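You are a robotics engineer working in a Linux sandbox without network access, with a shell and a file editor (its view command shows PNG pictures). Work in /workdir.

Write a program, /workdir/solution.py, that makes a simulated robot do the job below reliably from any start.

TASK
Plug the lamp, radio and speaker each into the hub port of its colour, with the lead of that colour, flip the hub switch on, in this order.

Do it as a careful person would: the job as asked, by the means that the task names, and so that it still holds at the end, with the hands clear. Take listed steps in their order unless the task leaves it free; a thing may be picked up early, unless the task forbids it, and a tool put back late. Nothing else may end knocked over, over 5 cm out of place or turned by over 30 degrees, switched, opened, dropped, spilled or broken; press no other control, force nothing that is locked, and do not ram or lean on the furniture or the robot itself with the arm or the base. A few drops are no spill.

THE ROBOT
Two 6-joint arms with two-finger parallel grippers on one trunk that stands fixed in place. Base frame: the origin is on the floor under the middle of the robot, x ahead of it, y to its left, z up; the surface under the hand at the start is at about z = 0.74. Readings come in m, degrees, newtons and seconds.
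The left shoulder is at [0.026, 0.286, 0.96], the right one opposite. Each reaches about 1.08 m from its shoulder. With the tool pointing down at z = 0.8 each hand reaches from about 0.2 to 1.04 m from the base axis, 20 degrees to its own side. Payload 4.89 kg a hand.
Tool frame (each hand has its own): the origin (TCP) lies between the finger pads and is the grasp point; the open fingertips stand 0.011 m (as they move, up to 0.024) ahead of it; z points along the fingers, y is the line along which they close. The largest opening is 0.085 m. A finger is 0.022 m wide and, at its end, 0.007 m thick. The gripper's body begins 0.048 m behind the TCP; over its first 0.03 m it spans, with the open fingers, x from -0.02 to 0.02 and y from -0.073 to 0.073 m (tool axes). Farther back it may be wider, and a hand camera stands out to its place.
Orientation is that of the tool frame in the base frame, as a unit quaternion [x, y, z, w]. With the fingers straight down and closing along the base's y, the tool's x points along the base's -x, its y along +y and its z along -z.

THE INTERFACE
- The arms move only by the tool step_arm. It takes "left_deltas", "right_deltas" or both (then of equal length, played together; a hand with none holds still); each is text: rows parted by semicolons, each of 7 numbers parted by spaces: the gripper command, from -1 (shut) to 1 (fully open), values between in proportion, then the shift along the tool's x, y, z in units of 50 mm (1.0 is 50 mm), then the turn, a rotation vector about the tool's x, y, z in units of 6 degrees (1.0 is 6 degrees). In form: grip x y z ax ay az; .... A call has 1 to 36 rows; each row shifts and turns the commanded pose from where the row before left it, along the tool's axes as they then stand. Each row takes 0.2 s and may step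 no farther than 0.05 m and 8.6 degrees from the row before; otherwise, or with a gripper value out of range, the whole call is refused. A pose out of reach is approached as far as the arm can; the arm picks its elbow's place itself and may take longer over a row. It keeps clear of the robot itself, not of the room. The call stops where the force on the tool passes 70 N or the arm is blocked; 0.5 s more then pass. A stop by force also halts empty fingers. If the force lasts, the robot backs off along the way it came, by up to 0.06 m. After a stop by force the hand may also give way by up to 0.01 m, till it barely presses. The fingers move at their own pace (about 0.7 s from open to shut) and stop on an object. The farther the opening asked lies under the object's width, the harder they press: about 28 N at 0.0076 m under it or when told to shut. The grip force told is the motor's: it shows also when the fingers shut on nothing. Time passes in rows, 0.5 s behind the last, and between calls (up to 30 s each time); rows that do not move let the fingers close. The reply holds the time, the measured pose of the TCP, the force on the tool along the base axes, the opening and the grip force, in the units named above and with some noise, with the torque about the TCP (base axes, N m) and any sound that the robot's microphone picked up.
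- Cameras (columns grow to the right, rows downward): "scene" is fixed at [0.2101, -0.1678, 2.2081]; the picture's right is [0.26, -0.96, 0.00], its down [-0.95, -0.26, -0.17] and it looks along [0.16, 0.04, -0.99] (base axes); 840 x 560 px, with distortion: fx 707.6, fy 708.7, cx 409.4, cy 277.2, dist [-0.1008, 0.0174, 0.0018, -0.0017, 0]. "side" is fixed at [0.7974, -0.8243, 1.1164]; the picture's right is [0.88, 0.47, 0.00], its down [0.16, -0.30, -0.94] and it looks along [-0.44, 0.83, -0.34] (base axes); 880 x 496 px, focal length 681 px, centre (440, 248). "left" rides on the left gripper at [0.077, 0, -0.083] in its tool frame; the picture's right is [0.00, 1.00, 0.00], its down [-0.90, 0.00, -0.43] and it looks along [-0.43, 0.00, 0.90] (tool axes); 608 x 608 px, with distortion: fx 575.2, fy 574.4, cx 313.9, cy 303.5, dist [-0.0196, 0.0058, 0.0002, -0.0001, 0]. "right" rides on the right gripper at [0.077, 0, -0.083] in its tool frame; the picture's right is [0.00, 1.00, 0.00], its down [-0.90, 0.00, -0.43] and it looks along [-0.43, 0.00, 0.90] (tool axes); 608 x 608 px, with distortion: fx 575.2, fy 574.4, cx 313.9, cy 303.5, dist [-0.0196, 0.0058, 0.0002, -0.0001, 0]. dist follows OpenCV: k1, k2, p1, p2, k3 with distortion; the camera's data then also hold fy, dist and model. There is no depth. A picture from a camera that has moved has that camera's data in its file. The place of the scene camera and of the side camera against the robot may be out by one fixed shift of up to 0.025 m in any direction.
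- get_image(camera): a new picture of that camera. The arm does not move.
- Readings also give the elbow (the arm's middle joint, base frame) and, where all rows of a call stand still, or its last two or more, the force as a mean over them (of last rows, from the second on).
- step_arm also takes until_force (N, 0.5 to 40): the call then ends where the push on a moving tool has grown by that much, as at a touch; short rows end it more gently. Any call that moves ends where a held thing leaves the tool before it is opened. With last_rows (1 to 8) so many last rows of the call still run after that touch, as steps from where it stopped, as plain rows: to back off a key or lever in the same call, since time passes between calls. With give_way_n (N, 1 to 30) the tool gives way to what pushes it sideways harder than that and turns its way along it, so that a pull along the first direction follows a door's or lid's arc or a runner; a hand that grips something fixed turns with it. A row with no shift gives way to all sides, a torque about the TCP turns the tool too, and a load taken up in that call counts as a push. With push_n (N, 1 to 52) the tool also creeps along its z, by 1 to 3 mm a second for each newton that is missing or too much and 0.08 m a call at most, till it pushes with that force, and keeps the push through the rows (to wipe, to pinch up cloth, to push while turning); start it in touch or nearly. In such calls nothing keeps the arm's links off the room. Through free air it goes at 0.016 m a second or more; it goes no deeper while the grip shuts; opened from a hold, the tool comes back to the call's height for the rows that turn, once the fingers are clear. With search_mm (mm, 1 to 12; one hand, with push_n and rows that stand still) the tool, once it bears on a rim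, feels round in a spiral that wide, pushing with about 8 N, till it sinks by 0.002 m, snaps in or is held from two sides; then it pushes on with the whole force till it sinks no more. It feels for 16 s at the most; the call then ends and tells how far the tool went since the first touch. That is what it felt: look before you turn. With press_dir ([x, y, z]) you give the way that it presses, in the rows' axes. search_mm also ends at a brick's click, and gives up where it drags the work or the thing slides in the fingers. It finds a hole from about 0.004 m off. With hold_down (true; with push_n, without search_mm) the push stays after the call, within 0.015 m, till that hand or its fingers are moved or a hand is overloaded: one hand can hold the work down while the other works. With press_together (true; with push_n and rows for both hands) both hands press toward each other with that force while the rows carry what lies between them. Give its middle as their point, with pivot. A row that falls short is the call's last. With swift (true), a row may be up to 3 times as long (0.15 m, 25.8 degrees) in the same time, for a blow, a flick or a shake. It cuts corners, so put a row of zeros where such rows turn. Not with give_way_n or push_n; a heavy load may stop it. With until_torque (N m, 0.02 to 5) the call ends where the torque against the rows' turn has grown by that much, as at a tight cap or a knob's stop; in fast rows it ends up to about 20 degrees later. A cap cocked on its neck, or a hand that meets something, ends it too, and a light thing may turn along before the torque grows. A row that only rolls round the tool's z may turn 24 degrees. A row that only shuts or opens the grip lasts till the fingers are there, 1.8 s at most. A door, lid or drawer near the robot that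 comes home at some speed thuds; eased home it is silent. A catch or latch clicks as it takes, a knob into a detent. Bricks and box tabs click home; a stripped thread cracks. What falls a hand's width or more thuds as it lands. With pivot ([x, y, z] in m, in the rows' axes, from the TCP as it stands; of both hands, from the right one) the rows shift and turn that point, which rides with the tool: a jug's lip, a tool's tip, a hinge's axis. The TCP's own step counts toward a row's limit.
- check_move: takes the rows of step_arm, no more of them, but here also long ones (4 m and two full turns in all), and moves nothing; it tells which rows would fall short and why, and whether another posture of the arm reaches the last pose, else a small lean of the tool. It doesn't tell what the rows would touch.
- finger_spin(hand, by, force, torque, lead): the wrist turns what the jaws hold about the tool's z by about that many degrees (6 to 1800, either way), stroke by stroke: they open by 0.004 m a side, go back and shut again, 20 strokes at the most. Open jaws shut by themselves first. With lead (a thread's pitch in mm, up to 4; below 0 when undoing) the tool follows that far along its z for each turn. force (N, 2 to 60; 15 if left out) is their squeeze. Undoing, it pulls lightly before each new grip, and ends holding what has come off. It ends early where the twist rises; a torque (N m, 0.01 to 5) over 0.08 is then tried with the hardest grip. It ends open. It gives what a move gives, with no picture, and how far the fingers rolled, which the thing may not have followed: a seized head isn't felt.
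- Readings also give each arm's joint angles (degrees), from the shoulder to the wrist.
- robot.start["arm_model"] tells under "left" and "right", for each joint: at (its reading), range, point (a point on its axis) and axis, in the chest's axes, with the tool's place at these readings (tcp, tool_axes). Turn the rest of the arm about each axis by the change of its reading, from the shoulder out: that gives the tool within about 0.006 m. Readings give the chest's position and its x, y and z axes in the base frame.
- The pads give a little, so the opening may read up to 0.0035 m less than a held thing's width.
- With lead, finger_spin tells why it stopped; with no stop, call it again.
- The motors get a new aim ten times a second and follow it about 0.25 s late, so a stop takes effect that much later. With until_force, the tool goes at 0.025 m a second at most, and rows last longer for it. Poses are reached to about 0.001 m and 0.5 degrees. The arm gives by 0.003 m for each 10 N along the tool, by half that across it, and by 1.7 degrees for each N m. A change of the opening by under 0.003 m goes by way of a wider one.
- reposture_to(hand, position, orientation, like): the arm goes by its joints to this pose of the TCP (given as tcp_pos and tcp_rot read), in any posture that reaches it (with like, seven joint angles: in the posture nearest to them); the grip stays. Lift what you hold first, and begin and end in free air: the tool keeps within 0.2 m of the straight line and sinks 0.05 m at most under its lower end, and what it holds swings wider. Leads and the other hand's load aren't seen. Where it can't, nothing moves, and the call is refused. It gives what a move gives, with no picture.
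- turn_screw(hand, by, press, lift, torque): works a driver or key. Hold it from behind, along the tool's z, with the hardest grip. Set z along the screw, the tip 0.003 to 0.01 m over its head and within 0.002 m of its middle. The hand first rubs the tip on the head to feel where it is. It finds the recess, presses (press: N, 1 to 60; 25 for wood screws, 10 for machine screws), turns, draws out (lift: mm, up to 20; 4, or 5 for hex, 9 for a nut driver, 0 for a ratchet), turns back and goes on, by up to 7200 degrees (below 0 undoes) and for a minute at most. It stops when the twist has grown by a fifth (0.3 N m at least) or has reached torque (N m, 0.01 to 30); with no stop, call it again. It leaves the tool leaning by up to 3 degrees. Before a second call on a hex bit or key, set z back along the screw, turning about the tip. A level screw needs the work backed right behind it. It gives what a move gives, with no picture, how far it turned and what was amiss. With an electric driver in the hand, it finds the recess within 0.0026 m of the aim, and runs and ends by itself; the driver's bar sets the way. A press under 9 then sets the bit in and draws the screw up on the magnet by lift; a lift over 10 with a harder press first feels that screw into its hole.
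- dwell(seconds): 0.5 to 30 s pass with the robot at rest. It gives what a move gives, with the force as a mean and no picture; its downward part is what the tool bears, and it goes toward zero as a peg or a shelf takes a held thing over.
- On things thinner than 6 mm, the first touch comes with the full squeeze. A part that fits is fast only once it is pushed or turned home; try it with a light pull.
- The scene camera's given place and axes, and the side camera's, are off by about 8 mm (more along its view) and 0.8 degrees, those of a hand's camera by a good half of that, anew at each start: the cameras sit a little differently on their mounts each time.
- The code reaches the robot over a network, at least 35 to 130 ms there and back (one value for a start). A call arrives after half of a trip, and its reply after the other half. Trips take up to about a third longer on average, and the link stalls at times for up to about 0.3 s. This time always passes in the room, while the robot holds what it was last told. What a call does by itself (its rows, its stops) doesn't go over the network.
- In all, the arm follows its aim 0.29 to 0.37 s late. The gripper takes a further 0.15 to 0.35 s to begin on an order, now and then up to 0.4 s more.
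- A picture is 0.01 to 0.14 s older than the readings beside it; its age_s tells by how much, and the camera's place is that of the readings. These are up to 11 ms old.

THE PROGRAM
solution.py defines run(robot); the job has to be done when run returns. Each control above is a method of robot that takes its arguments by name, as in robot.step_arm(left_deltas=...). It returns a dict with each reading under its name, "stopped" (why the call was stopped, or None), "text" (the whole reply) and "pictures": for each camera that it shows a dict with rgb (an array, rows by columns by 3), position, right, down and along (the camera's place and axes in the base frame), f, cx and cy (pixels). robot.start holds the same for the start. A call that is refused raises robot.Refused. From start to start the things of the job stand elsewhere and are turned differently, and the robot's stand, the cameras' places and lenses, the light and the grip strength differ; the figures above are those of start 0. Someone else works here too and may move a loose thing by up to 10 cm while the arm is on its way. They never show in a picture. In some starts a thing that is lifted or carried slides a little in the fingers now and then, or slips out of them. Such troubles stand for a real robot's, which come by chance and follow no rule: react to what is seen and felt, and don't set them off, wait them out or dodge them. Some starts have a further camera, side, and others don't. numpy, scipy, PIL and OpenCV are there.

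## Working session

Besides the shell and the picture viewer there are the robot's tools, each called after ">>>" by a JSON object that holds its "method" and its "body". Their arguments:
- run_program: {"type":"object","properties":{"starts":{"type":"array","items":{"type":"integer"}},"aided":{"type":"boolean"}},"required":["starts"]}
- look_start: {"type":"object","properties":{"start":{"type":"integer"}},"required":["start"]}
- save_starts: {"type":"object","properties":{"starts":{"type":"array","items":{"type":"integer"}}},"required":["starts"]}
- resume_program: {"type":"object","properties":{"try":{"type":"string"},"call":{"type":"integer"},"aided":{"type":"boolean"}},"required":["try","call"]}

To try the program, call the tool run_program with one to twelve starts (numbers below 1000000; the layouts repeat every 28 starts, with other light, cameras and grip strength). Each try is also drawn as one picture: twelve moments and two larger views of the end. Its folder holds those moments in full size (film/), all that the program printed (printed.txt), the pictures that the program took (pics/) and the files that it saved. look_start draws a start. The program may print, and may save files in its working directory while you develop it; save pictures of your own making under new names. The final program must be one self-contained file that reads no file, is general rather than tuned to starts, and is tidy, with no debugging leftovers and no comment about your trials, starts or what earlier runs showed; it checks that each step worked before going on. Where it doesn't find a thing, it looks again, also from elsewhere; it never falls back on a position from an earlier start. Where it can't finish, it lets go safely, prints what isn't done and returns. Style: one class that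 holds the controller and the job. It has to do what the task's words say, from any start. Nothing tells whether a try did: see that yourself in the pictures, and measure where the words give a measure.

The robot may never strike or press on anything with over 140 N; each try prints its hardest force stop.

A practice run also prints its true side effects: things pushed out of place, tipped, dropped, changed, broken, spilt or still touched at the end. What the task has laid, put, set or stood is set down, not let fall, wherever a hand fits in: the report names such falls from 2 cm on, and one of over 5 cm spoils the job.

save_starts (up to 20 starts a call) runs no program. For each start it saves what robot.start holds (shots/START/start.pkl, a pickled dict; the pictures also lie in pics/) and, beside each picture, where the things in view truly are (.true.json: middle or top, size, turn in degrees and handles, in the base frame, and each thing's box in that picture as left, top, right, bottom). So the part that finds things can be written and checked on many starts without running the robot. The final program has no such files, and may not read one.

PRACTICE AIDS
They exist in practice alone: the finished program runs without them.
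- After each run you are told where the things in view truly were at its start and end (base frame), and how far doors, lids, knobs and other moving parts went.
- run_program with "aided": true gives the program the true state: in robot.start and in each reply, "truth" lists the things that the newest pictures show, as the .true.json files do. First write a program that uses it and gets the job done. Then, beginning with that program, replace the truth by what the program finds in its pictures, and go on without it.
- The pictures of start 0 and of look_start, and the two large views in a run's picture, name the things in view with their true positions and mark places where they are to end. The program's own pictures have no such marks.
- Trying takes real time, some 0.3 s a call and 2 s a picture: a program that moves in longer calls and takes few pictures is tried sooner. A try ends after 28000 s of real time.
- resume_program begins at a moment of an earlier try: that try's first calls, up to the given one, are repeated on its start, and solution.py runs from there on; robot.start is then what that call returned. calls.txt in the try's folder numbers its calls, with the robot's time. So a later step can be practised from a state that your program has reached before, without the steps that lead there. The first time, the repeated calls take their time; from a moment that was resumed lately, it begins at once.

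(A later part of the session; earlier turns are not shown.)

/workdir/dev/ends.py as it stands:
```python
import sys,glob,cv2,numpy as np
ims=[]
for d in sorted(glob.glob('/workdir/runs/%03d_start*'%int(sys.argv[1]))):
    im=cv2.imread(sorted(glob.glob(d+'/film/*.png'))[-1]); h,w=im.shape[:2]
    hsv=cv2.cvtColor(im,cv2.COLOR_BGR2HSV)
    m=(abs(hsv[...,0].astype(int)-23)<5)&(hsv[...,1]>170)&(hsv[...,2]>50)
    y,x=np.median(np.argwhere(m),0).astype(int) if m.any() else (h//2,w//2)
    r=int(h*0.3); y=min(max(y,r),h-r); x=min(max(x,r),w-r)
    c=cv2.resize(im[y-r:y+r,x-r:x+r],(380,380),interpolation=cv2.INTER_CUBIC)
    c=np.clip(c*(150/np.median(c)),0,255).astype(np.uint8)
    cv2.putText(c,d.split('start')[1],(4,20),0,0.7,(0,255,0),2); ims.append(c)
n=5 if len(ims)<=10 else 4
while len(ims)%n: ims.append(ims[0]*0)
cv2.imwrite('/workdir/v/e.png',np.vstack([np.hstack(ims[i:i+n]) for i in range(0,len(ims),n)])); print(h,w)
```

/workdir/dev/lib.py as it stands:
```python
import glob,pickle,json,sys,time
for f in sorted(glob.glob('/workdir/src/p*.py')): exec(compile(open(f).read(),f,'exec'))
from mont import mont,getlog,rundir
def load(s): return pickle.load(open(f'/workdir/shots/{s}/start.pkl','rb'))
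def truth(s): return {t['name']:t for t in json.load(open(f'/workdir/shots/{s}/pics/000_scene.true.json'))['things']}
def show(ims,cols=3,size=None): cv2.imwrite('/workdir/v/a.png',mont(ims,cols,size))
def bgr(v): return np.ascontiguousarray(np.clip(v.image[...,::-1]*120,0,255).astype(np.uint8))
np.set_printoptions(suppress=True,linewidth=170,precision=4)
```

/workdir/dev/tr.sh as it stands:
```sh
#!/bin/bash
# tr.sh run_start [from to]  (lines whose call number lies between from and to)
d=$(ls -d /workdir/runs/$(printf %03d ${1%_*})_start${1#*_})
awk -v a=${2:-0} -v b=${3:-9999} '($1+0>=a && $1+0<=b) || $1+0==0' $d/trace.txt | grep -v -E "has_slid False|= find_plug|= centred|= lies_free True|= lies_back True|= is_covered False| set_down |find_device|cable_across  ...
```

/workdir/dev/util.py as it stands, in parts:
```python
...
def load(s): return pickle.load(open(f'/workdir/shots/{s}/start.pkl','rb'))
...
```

```bash
cd /workdir; python3 dev/ends.py 39 && cp v/e.png v/e39.png; python3 dev/ends.py 40; python3 - <<'E'
import glob,cv2,numpy as np
a,b=cv2.imread('v/e39.png'),cv2.imread('v/e.png'); cv2.imwrite('v/e.png',np.vstack([a,b]))
f=sorted(glob.glob('runs/039_start125/pics/*.png')); print(len(f),[x.split('/')[-1] for x in f[-11:]])
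ims=[]
for x in f[-10:]:
    im=cv2.resize(cv2.imread(x),(380,380),interpolation=cv2.INTER_AREA); cv2.putText(im,x.split('/')[-1],(4,20),0,0.6,(0,255,0),2); ims.append(im)
cv2.imwrite('v/a.png',np.vstack([np.hstack(ims[:5]),np.hstack(ims[5:])]))
E
```

```text
400 640
400 640
89 ['336_left.png', '339_left.png', '341_left.png', '342_left.png', '344_left.png', '347_left.png', '349_left.png', '351_left.png', '354_right.png', '355_right.png', '363_left.png']
```

View /workdir/v/a.png

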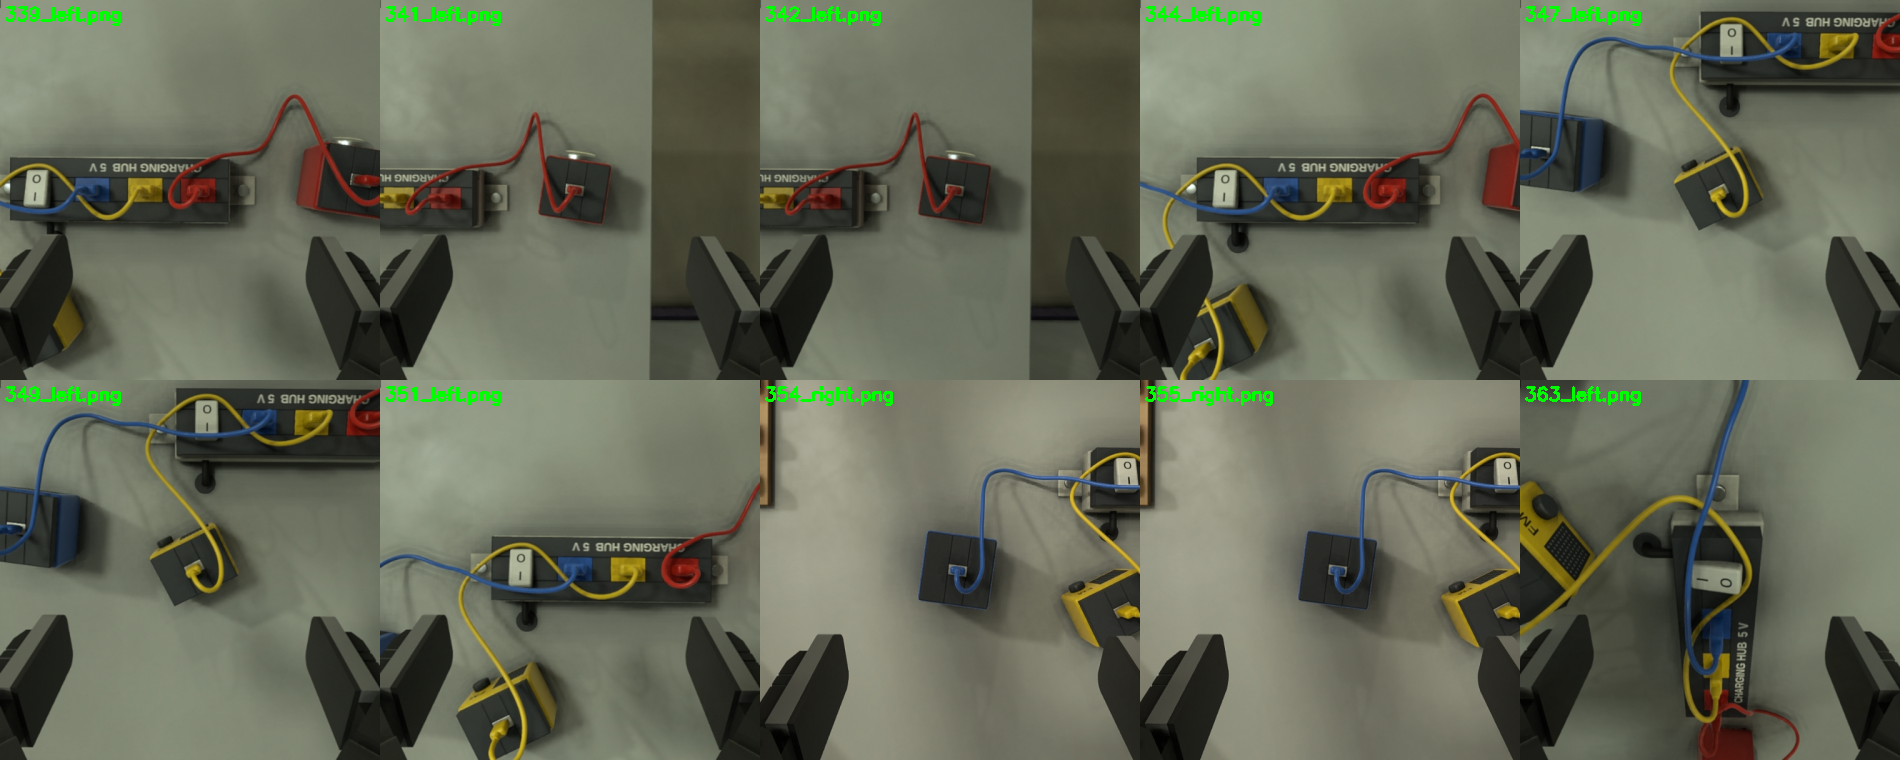

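View /workdir/v/e.png

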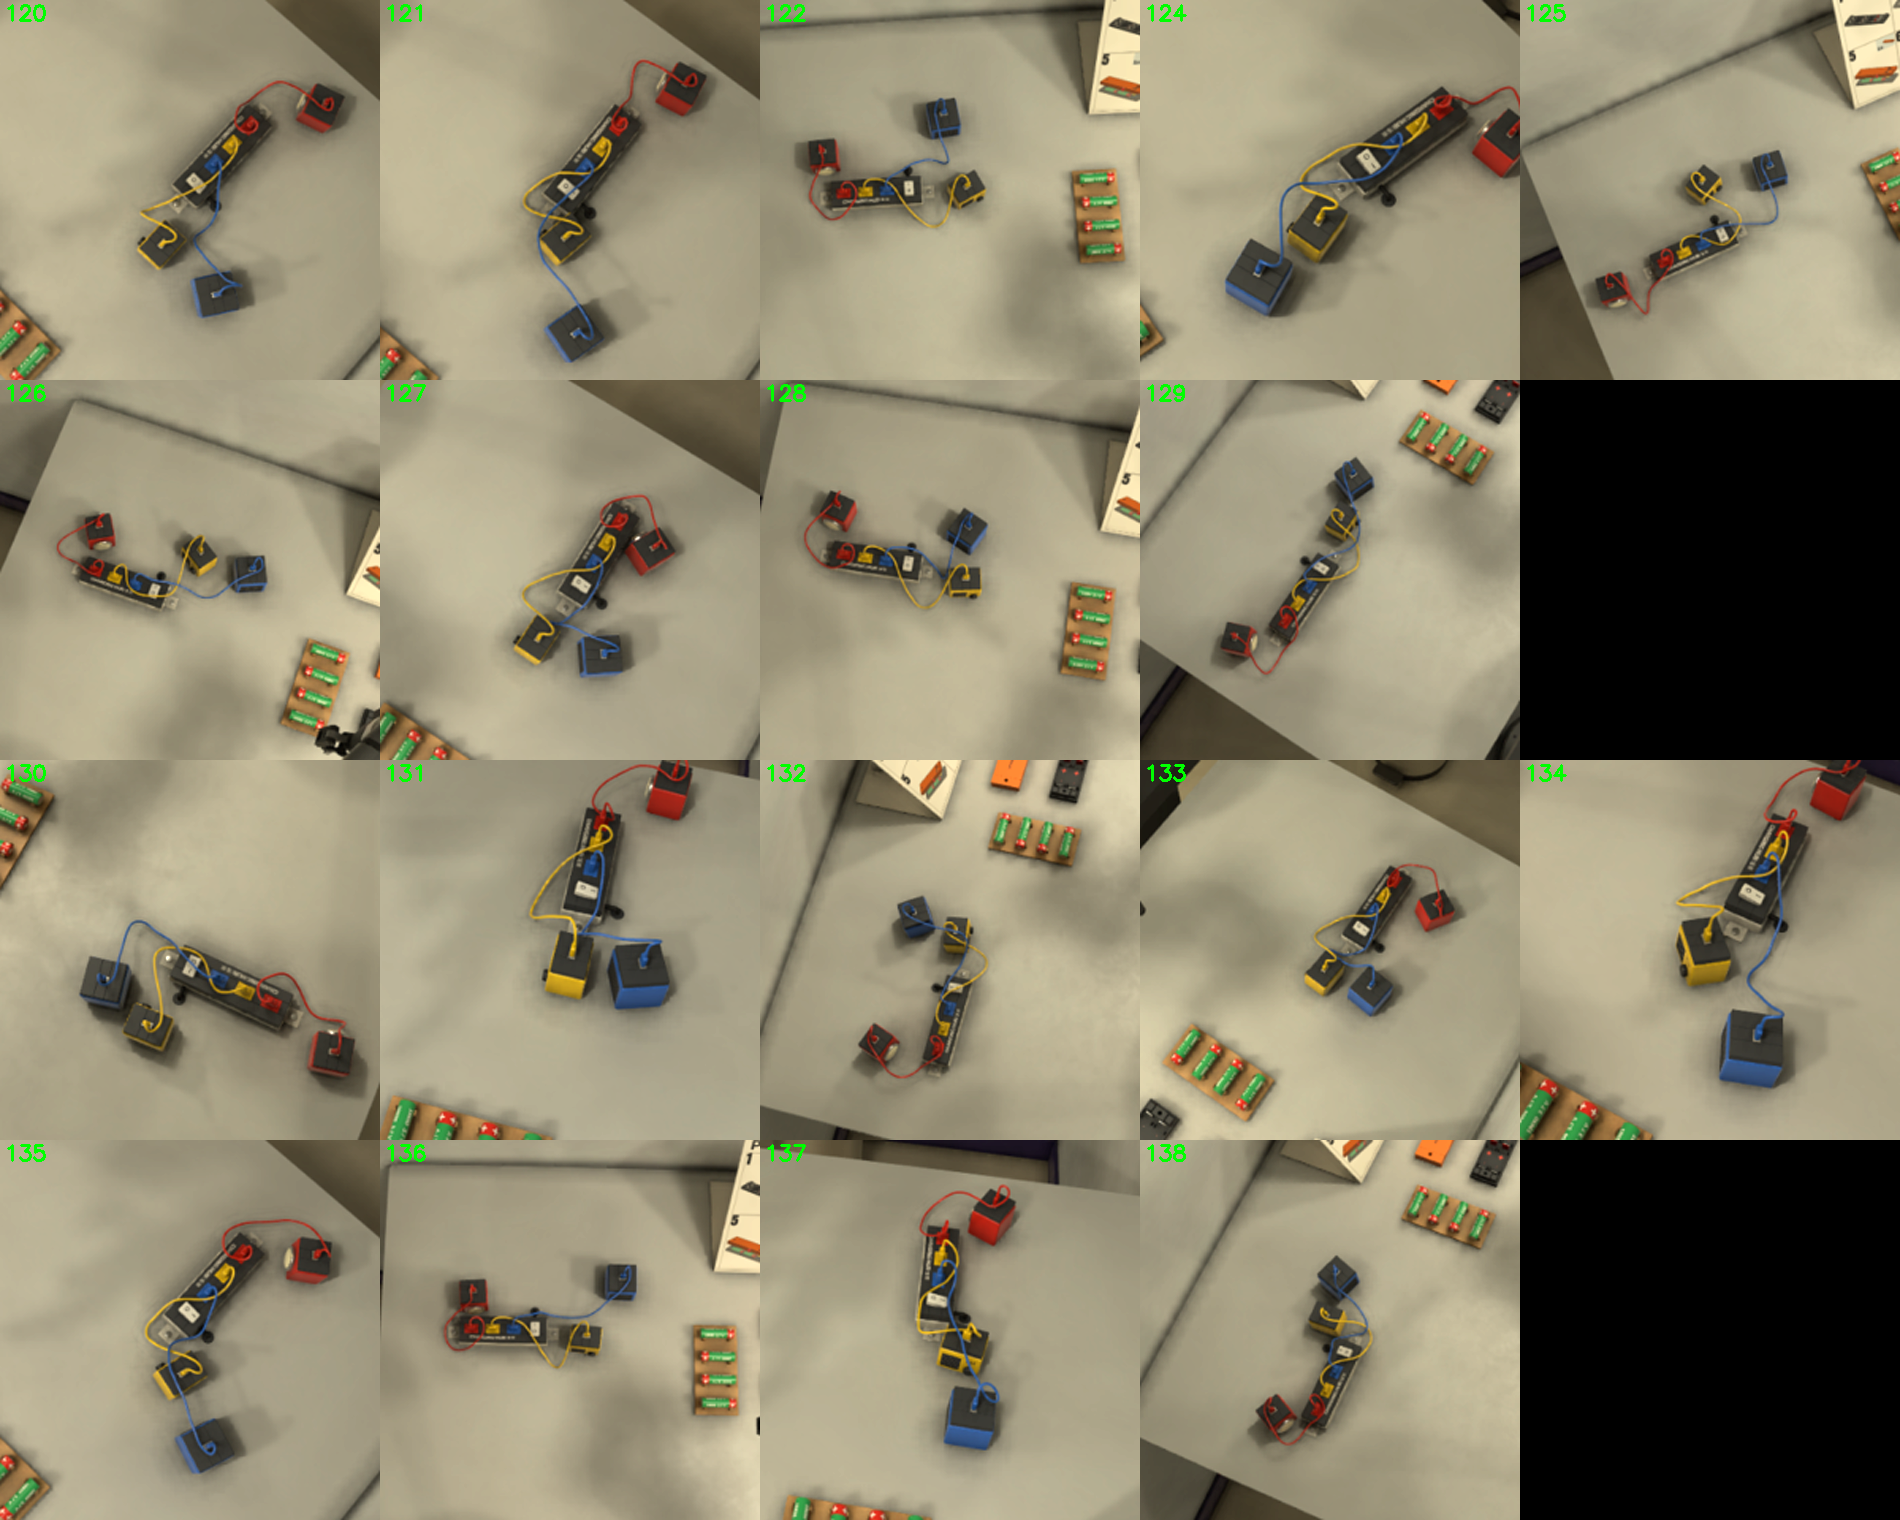

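```bash
cd /workdir; for d in runs/03[89]_* runs/040_*; do cmp -s $d/solution.py solution.py || echo DIFF $d; [ -s $d/printed.txt ] && echo "${d##*/}: $(cut -c1-95 $d/printed.txt | tr '\n' '|')"; done; ls shots | wc -l; python3 - <<'E'
import glob,json,numpy as np
end={123:[(.737,.323),(.86,.089),(.849,-.004)],139:[(.754,.081),(.778,-.107),(.829,-.202)],112:[(.639,.178),(.753,-.05),(.729,-.183)],113:[(.714,.014),(.778,-.084),(.666,-.292)],114:[(.847,.035),(.753,-.217),(.769,-.307)],115:[(.711,.133),(.618,-.154),(.729,-.13)],116:[(.834,.113),(.838,-.065),(.839,-.177)],117:[(.73,.211),(.653,-.066),(.764,-.023)],118:[(.765,.176),(.829,-.034),(.802,-.121)],119:[(.717,.17),(.772,-.036),(.763,-.13)],
120:[(.755,.254),(.719,-.06),(.823,-.059)],121:[(.682,.262),(.683,-.018),(.77,-.111)],122:[(.718,.143),(.638,-.116),(.776,-.083)],124:[(.774,.191),(.721,-.057),(.728,-.147)],125:[None,(.754,.031),(.724,-.098)],126:[(.723,.08),(.744,-.116),(.742,-.22)],127:[(.709,.094),(.633,-.118),(.725,-.088)],128:[(.777,.184),(.679,-.069),(.775,-.059)],129:[(.7,.187),(.665,-.111),(.692,-.194)],
130:[(.674,.211),(.744,-.028),(.716,-.108)],131:[(.828,.296),(.745,-.018),(.825,-.014)],132:[(.756,.126),(.672,-.116),(.76,-.132)],133:[(.737,-.002),(.636,-.217),(.72,-.2)],134:[(.682,.271),(.626,-.058),(.718,-.145)],135:[(.823,.22),(.795,-.034),(.883,-.084)],136:[(.709,.057),(.629,-.156),(.742,-.223)],137:[(.866,.216),(.837,-.031),(.852,-.137)],138:[(.763,.199),(.756,-.009),(.772,-.093)]}
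for s in sorted(end):
    T={}
    for f in glob.glob(f'shots/{s%28}/**/*.true.json',recursive=True):
        j=json.load(open(f)); j=j if isinstance(j,list) else next(v for v in j.values() if isinstance(v,list))
        T.update({t['name']:t for t in j})
    print(s,[('%.0f'%(1e3*np.hypot(*np.subtract(e,T[n]['centre'][:2])))+('*tipped at start' if T[n].get('tilt',0)>20 else '')) if n in T and e else '?' for n,e in zip(('red lamp','yellow radio','blue speaker'),end[s])],end='; ')
E
echo; dev/tr.sh 37_19 40 112 | head -50; dev/tr.sh 37_11 118 140; python3 dev/see.py 37_19:10:25 5 330
```

```text
038_start112: red USB-A plug: a move was stopped: stopped in row 7 (left hand): the held thing left the tool;|red USB-A plug: a move was stopped: stopped in row 7 (left hand): the held thing left the tool;|
038_start119: red USB-C plug: the plug is not seen in the fingers|
038_start123: red USB-C plug: the plug is not seen in the fingers|
038_start139: blue USB-C plug: a move was stopped: stopped in row 2 (left hand): the held thing left the tool|
040_start131: yellow lead: a move was stopped: stopped in row 9 (left hand): the held thing left the tool; th|yellow lead: a move was stopped: stopped in row 8 (left hand): the held thing left the tool; th|
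040_start134: yellow USB-C plug: a move was stopped: stopped in row 3 (right hand): the held thing left the t|
040_start137: yellow USB-A plug: a move was stopped: stopped in row 1 (right hand): the held thing left the t|
28
112 ['3', '?', '?']; 113 ['2', '?', '0']; 114 ['?', '?', '0']; 115 ['3', '?', '?']; 116 ['3', '?', '?']; 117 ['3', '?', '?']; 118 ['3', '?', '?']; 119 ['3', '?', '?']; 120 ['?', '3', '?']; 121 ['2', '?', '?']; 122 ['3', '2', '?']; 123 ['3', '?', '?']; 124 ['?', '?', '1']; 125 ['?', '?', '?']; 126 ['3', '?', '?']; 127 ['3', '?', '?']; 128 ['?', '3', '?']; 129 ['?', '?', '0']; 130 ['3', '?', '?']; 131 ['3', '?', '?']; 132 ['4', '?', '?']; 133 ['4', '?', '?']; 134 ['3', '4', '0']; 135 ['?', '3', '?']; 136 ['?', '3', '?']; 137 ['?', '?', '0']; 138 ['4', '?', '?']; 139 ['3', '?', '?']; 
 43 80.4 p15 = lies_free False
 43 80.4 p15 = lies_free False
 43 80.4 p15 piv [A <718.4 255.4 743.8 z83/0.3 x-125> 0.7397 0.9461]
 43 80.4 p15 piv [C <684.4 -144.8 742.7 z-95/0.0 x172> 0.7397 0.9882]
 43 80.4 p15 piv [A <721.3 351.7 743.7 z83/-0.2 x169> 0.7397 0.9845]
 43 80.4 p15 piv [C <621.2 -20.4 742.7 z-136/-0.2 x139> 0.7397 0.9899]
 43 80.4 p15 relay yellow
 43 80.4 p15 piv [A <718.4 255.4 743.8 z83/0.3 x-125> 0.7397 0.9461]
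 43 80.4 p15 piv [C <684.4 -144.8 742.7 z-95/0.0 x172> 0.7397 0.9882]
 50 97.2 p16 unsettled left [-0.6 0.5 0.5] 0.3 [-1. 0. 0.]
 52 99.9 p16 shut left 10.8
 52 99.9 p16 lay C 0.000 0.020 [-0.2 -0.259]
 53 102.4 p16 ! the held thing left the tool [2.0, 1.0, -2.0]
 53 102.4 p16 recover
 60 113.8 p18 = lies_free False
 60 113.8 p18 = lies_free False
 60 113.8 p18 piv [A <717.0 254.2 743.8 z84/0.2 x-157> 0.7397 0.9488]
 60 113.8 p18 piv [C <881.7 154.1 742.7 z55/-0.2 x-17> 0.7397 0.9939]
 60 113.8 p18 piv [A <717.5 342.1 743.7 z84/-0.4 x168> 0.7397 0.9841]
 60 113.8 p18 piv [C <616.4 -26.5 742.7 z-136/-0.0 x135> 0.7397 0.9901]
 60 113.8 p18 relay yellow
 60 113.8 p18 piv [A <717.0 254.2 743.8 z84/0.2 x-157> 0.7397 0.9488]
 60 113.8 p18 piv [C <881.7 154.1 742.7 z55/-0.2 x-17> 0.7397 0.9939]
 67 127.6 p19 shut left 11.1
 67 127.6 p19 lay C 0.000 0.020 [-0.2 -0.259]
 68 130.3 p19 ! 10 (left hand): the held thing left the tool heard: thud, thud [1.0, 0.0, -1.0]
 68 130.3 p19 recover
 75 141.2 p21 = lies_free False
 75 141.2 p21 = lies_free False
 75 141.2 p21 piv [A <710.6 253.5 743.7 z96/-0.3 x178> 0.7397 0.9463]
 75 141.2 p21 piv [C <859.2 102.6 745.1 z74/0.6 x164> 0.7397 0.9284]
 75 141.2 p21 piv [A <712.7 326.0 743.7 z79/-0.4 x163> 0.7397 0.9876]
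 75 141.2 p21 piv [C <612.8 -32.9 742.7 z-139/-0.0 x131> 0.7397 0.9962]
 75 141.2 p21 relay red
 75 141.2 p21 piv [A <712.7 326.0 743.7 z79/-0.4 x163> 0.7397 0.9876]
 75 141.2 p21 piv [C <612.8 -32.9 742.7 z-139/-0.0 x131> 0.7397 0.9962]
 82 155.8 p22 shut left 15.6
 82 155.8 p22 lay A 0.000 0.114 [-0.125 0.054]
 86 172.6 p22 ! 3 touch [1.0, 0.0, -0.0]
 92 181.3 p24 = lies_back False
 92 181.3 p24 piv [A <712.3 254.0 743.7 z92/-0.3 x169> 0.7397 0.9271]
 92 181.3 p24 piv [C <862.4 103.3 742.7 z69/-0.3 x-15> 0.7397 0.9532]
 92 181.3 p24 relay yellow
 92 181.3 p24 piv [A <712.3 254.0 743.7 z92/-0.3 x169> 0.7397 0.9271]
 92 181.3 p24 piv [C <862.4 103.3 742.7 z69/-0.3 x-15> 0.7397 0.9532]
 99 193.1 p25 unsettled left [-0.2 0. -0.7] 0.3 [ 0. 0. -0.]
101 195.8 p25 shut left 12.6
101 195.8 p25 lay C 0.000 0.020 [-0.2 -0.259]
111 222.1 p27 attempt red A
111 222.1 p27 piv [A <618.2 230.6 743.7 z91/-0.3 x170> 0.7397 0.9849]
120 241.0 p30 piv [C <622.7 -82.9 742.5 z-120/-0.1 x170> 0.7396 0.9860]
122 243.2 p31 lies dip 0 roll 0 true 10
122 243.2 p31 pick right
127 249.3 p31 unsettled right [-0.2 0.9 0.5] 0.3 [-0. 1. 0.]
129 251.9 p31 shut right 8.4
134 258.9 p33 fit [-20.4 17.4] p77 r0 [115. -74.] err [ 8.3 -0.1 5. ]
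134 258.9 p33 recover
135 263.3 p33 lay C 0.000 0.000 [-0.169 -0.199]
```

View /workdir/v/a.png

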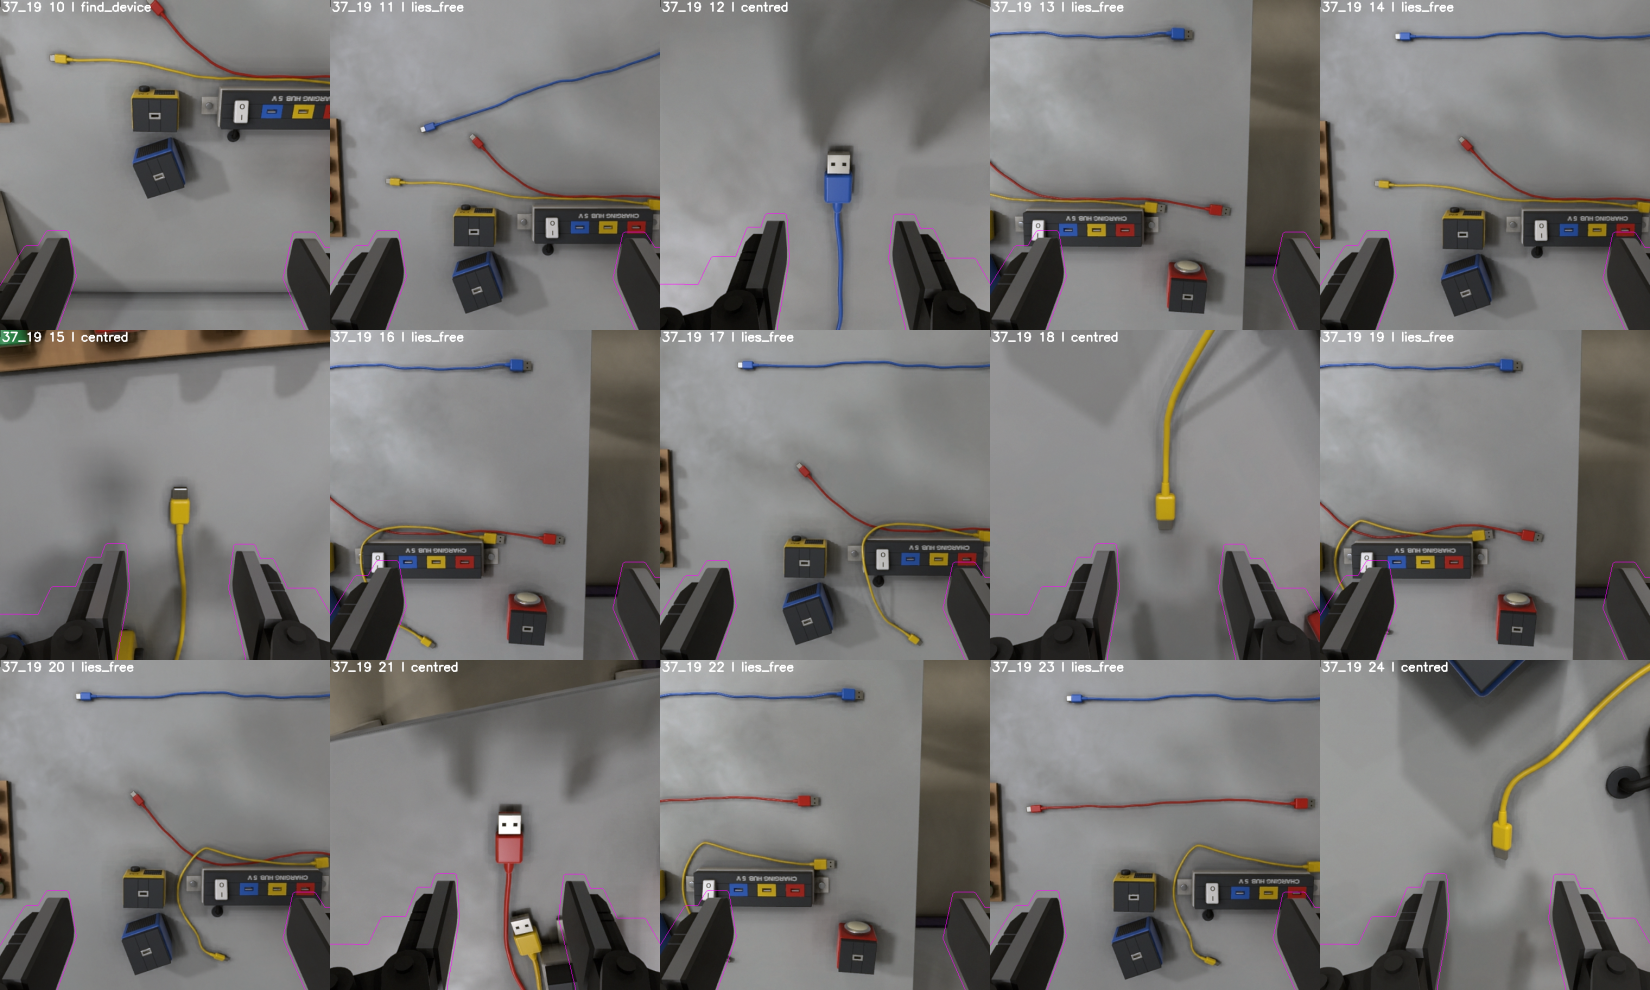

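```bash
cd /workdir; python3 - <<'E'
import glob,pickle,numpy as np,os
end={123:[(.737,.323),(.86,.089),(.849,-.004)],139:[(.754,.081),(.778,-.107),(.829,-.202)],112:[(.639,.178),(.753,-.05),(.729,-.183)],113:[(.714,.014),(.778,-.084),(.666,-.292)],114:[(.847,.035),(.753,-.217),(.769,-.307)],115:[(.711,.133),(.618,-.154),(.729,-.13)],116:[(.834,.113),(.838,-.065),(.839,-.177)],117:[(.73,.211),(.653,-.066),(.764,-.023)],118:[(.765,.176),(.829,-.034),(.802,-.121)],119:[(.717,.17),(.772,-.036),(.763,-.13)],
120:[(.755,.254),(.719,-.06),(.823,-.059)],121:[(.682,.262),(.683,-.018),(.77,-.111)],122:[(.718,.143),(.638,-.116),(.776,-.083)],124:[(.774,.191),(.721,-.057),(.728,-.147)],125:[None,(.754,.031),(.724,-.098)],126:[(.723,.08),(.744,-.116),(.742,-.22)],127:[(.709,.094),(.633,-.118),(.725,-.088)],128:[(.777,.184),(.679,-.069),(.775,-.059)],129:[(.7,.187),(.665,-.111),(.692,-.194)],
130:[(.674,.211),(.744,-.028),(.716,-.108)],131:[(.828,.296),(.745,-.018),(.825,-.014)],132:[(.756,.126),(.672,-.116),(.76,-.132)],133:[(.737,-.002),(.636,-.217),(.72,-.2)],134:[(.682,.271),(.626,-.058),(.718,-.145)],135:[(.823,.22),(.795,-.034),(.883,-.084)],136:[(.709,.057),(.629,-.156),(.742,-.223)],137:[(.866,.216),(.837,-.031),(.852,-.137)],138:[(.763,.199),(.756,-.009),(.772,-.093)]}
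N=('red lamp','yellow radio','blue speaker')
for s in sorted(end):
    T={}
    for f in sorted(glob.glob('runs/*/log.pkl'),reverse=True):
        if int(f.split('start')[1].split('/')[0].split('_')[0])%28!=s%28: continue
        L=pickle.load(open(f,'rb'))
        for p in L[:12]:
            if p['call']<30:
                for n,t in p['truth'].items(): T.setdefault(n,t)
        if all(n in T for n in N): break
    print(s,*[('%.0f'%(1e3*np.hypot(*np.subtract(e,T[n]['centre'][:2])))+('(tipped at start)' if T[n].get('tilt',0)>20 else '')) if n in T and e else '?' for n,e in zip(N,end[s])],end='; ')
E
echo; python3 dev/lint.py; grep -n -E "open\(|pickle|truth|imwrite|\.save|time\.|TODO|debug" solution.py; echo "-- prints"; grep -n "print(" solution.py; echo "-- comments"; grep -n -E "^\s*#|  # " solution.py; grep -n -i -E "\b(trial|starts?|earlier|run [0-9]|layout)\b" solution.py | grep -E '"""|#' ; grep -c "^class " solution.py
```

```text
112 4 2 0; 113 2 3 0; 114 3 3 0; 115 3 3 0; 116 3 4 1; 117 3 3 1; 118 3 3 0; 119 3 3 1; 120 2 3 1; 121 2 5 1; 122 3 2 1; 123 3 3 0; 124 3 3 1; 125 ? 3 0; 126 3 3 0; 127 3 3 0; 128 3 3 0; 129 3 3 0; 130 ? ? ?; 131 3 3 1; 132 4 3 0; 133 4 4 0; 134 3 4 0; 135 4 3 1; 136 3 3 1; 137 3 9(tipped at start) 0; 138 4 116(tipped at start) 0; 139 3 3 0; 
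unused []
lines 2054 long []
-- prints
1930:                print(f"  while laying the plug down: {trouble}")
1940:                print(f"  while clearing the {hand} hand: {trouble}")
1948:            print(f"{name}: {trouble}")
2024:                print(f"the {colour} USB-{kind} plug has come out")
2044:            print(f"giving up: {trouble}")
2048:            print(f"not done: the {colour} lead is not plugged into the {target}")
2050:            print("not done: the hub is not switched on")
-- comments
26:# The hub's frame lies on its top, in the middle port; y runs toward the red port.
38:# A plug's frame lies in the front face of its body; z runs toward its tip, y across its width.
39:# `felt` is the thickness and the width of its body and of its shell between the pads.
47:# A device's frame lies in the socket on its top; y runs along the socket.
54:# In the hub's frame: where to look from high above, and where the leads are laid out side by side.
59:# The way of a hand that lays a hanging lead down: how far before and above its end, in lengths of the lead.
62:# Where a hand that has passed a plug on goes to look at it, in its tool frame.
68:# ---------------------------------------------------------------- geometry
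147:# ---------------------------------------------------------------- arm and gripper
253:# ---------------------------------------------------------------- pictures
400:# ---------------------------------------------------------------- hub
480:# ---------------------------------------------------------------- plugs
759:# ---------------------------------------------------------------- devices
852:# ---------------------------------------------------------------- the job
875:    # ------------------------------------------------------------ readings and room
948:    # ------------------------------------------------------------ moving
1054:    # ------------------------------------------------------------ looking
1297:    # ------------------------------------------------------------ picking a plug up
1390:    # ------------------------------------------------------------ laying a plug in a better place
1561:    # ------------------------------------------------------------ setting a device on its feet
1642:    # ------------------------------------------------------------ from hand to hand
1719:    # ------------------------------------------------------------ plugging in
1984:    # ------------------------------------------------------------ the switch and the whole job
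1
```

View /workdir/runs/040_start130/film.png

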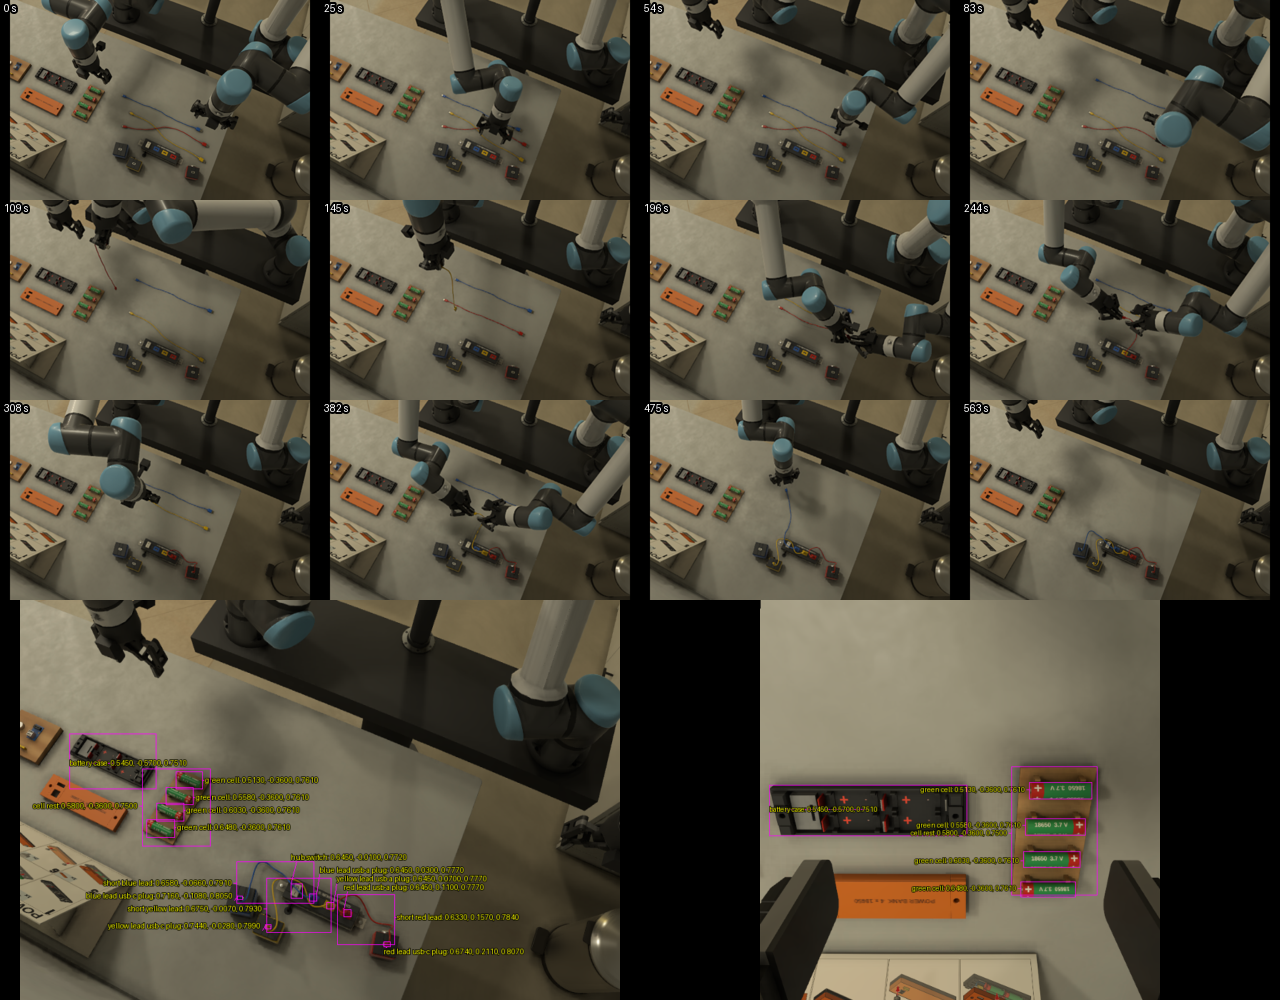

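```bash
cd /workdir; cmp solution.py runs/040_start138/solution.py && echo same
```

```text
same
```

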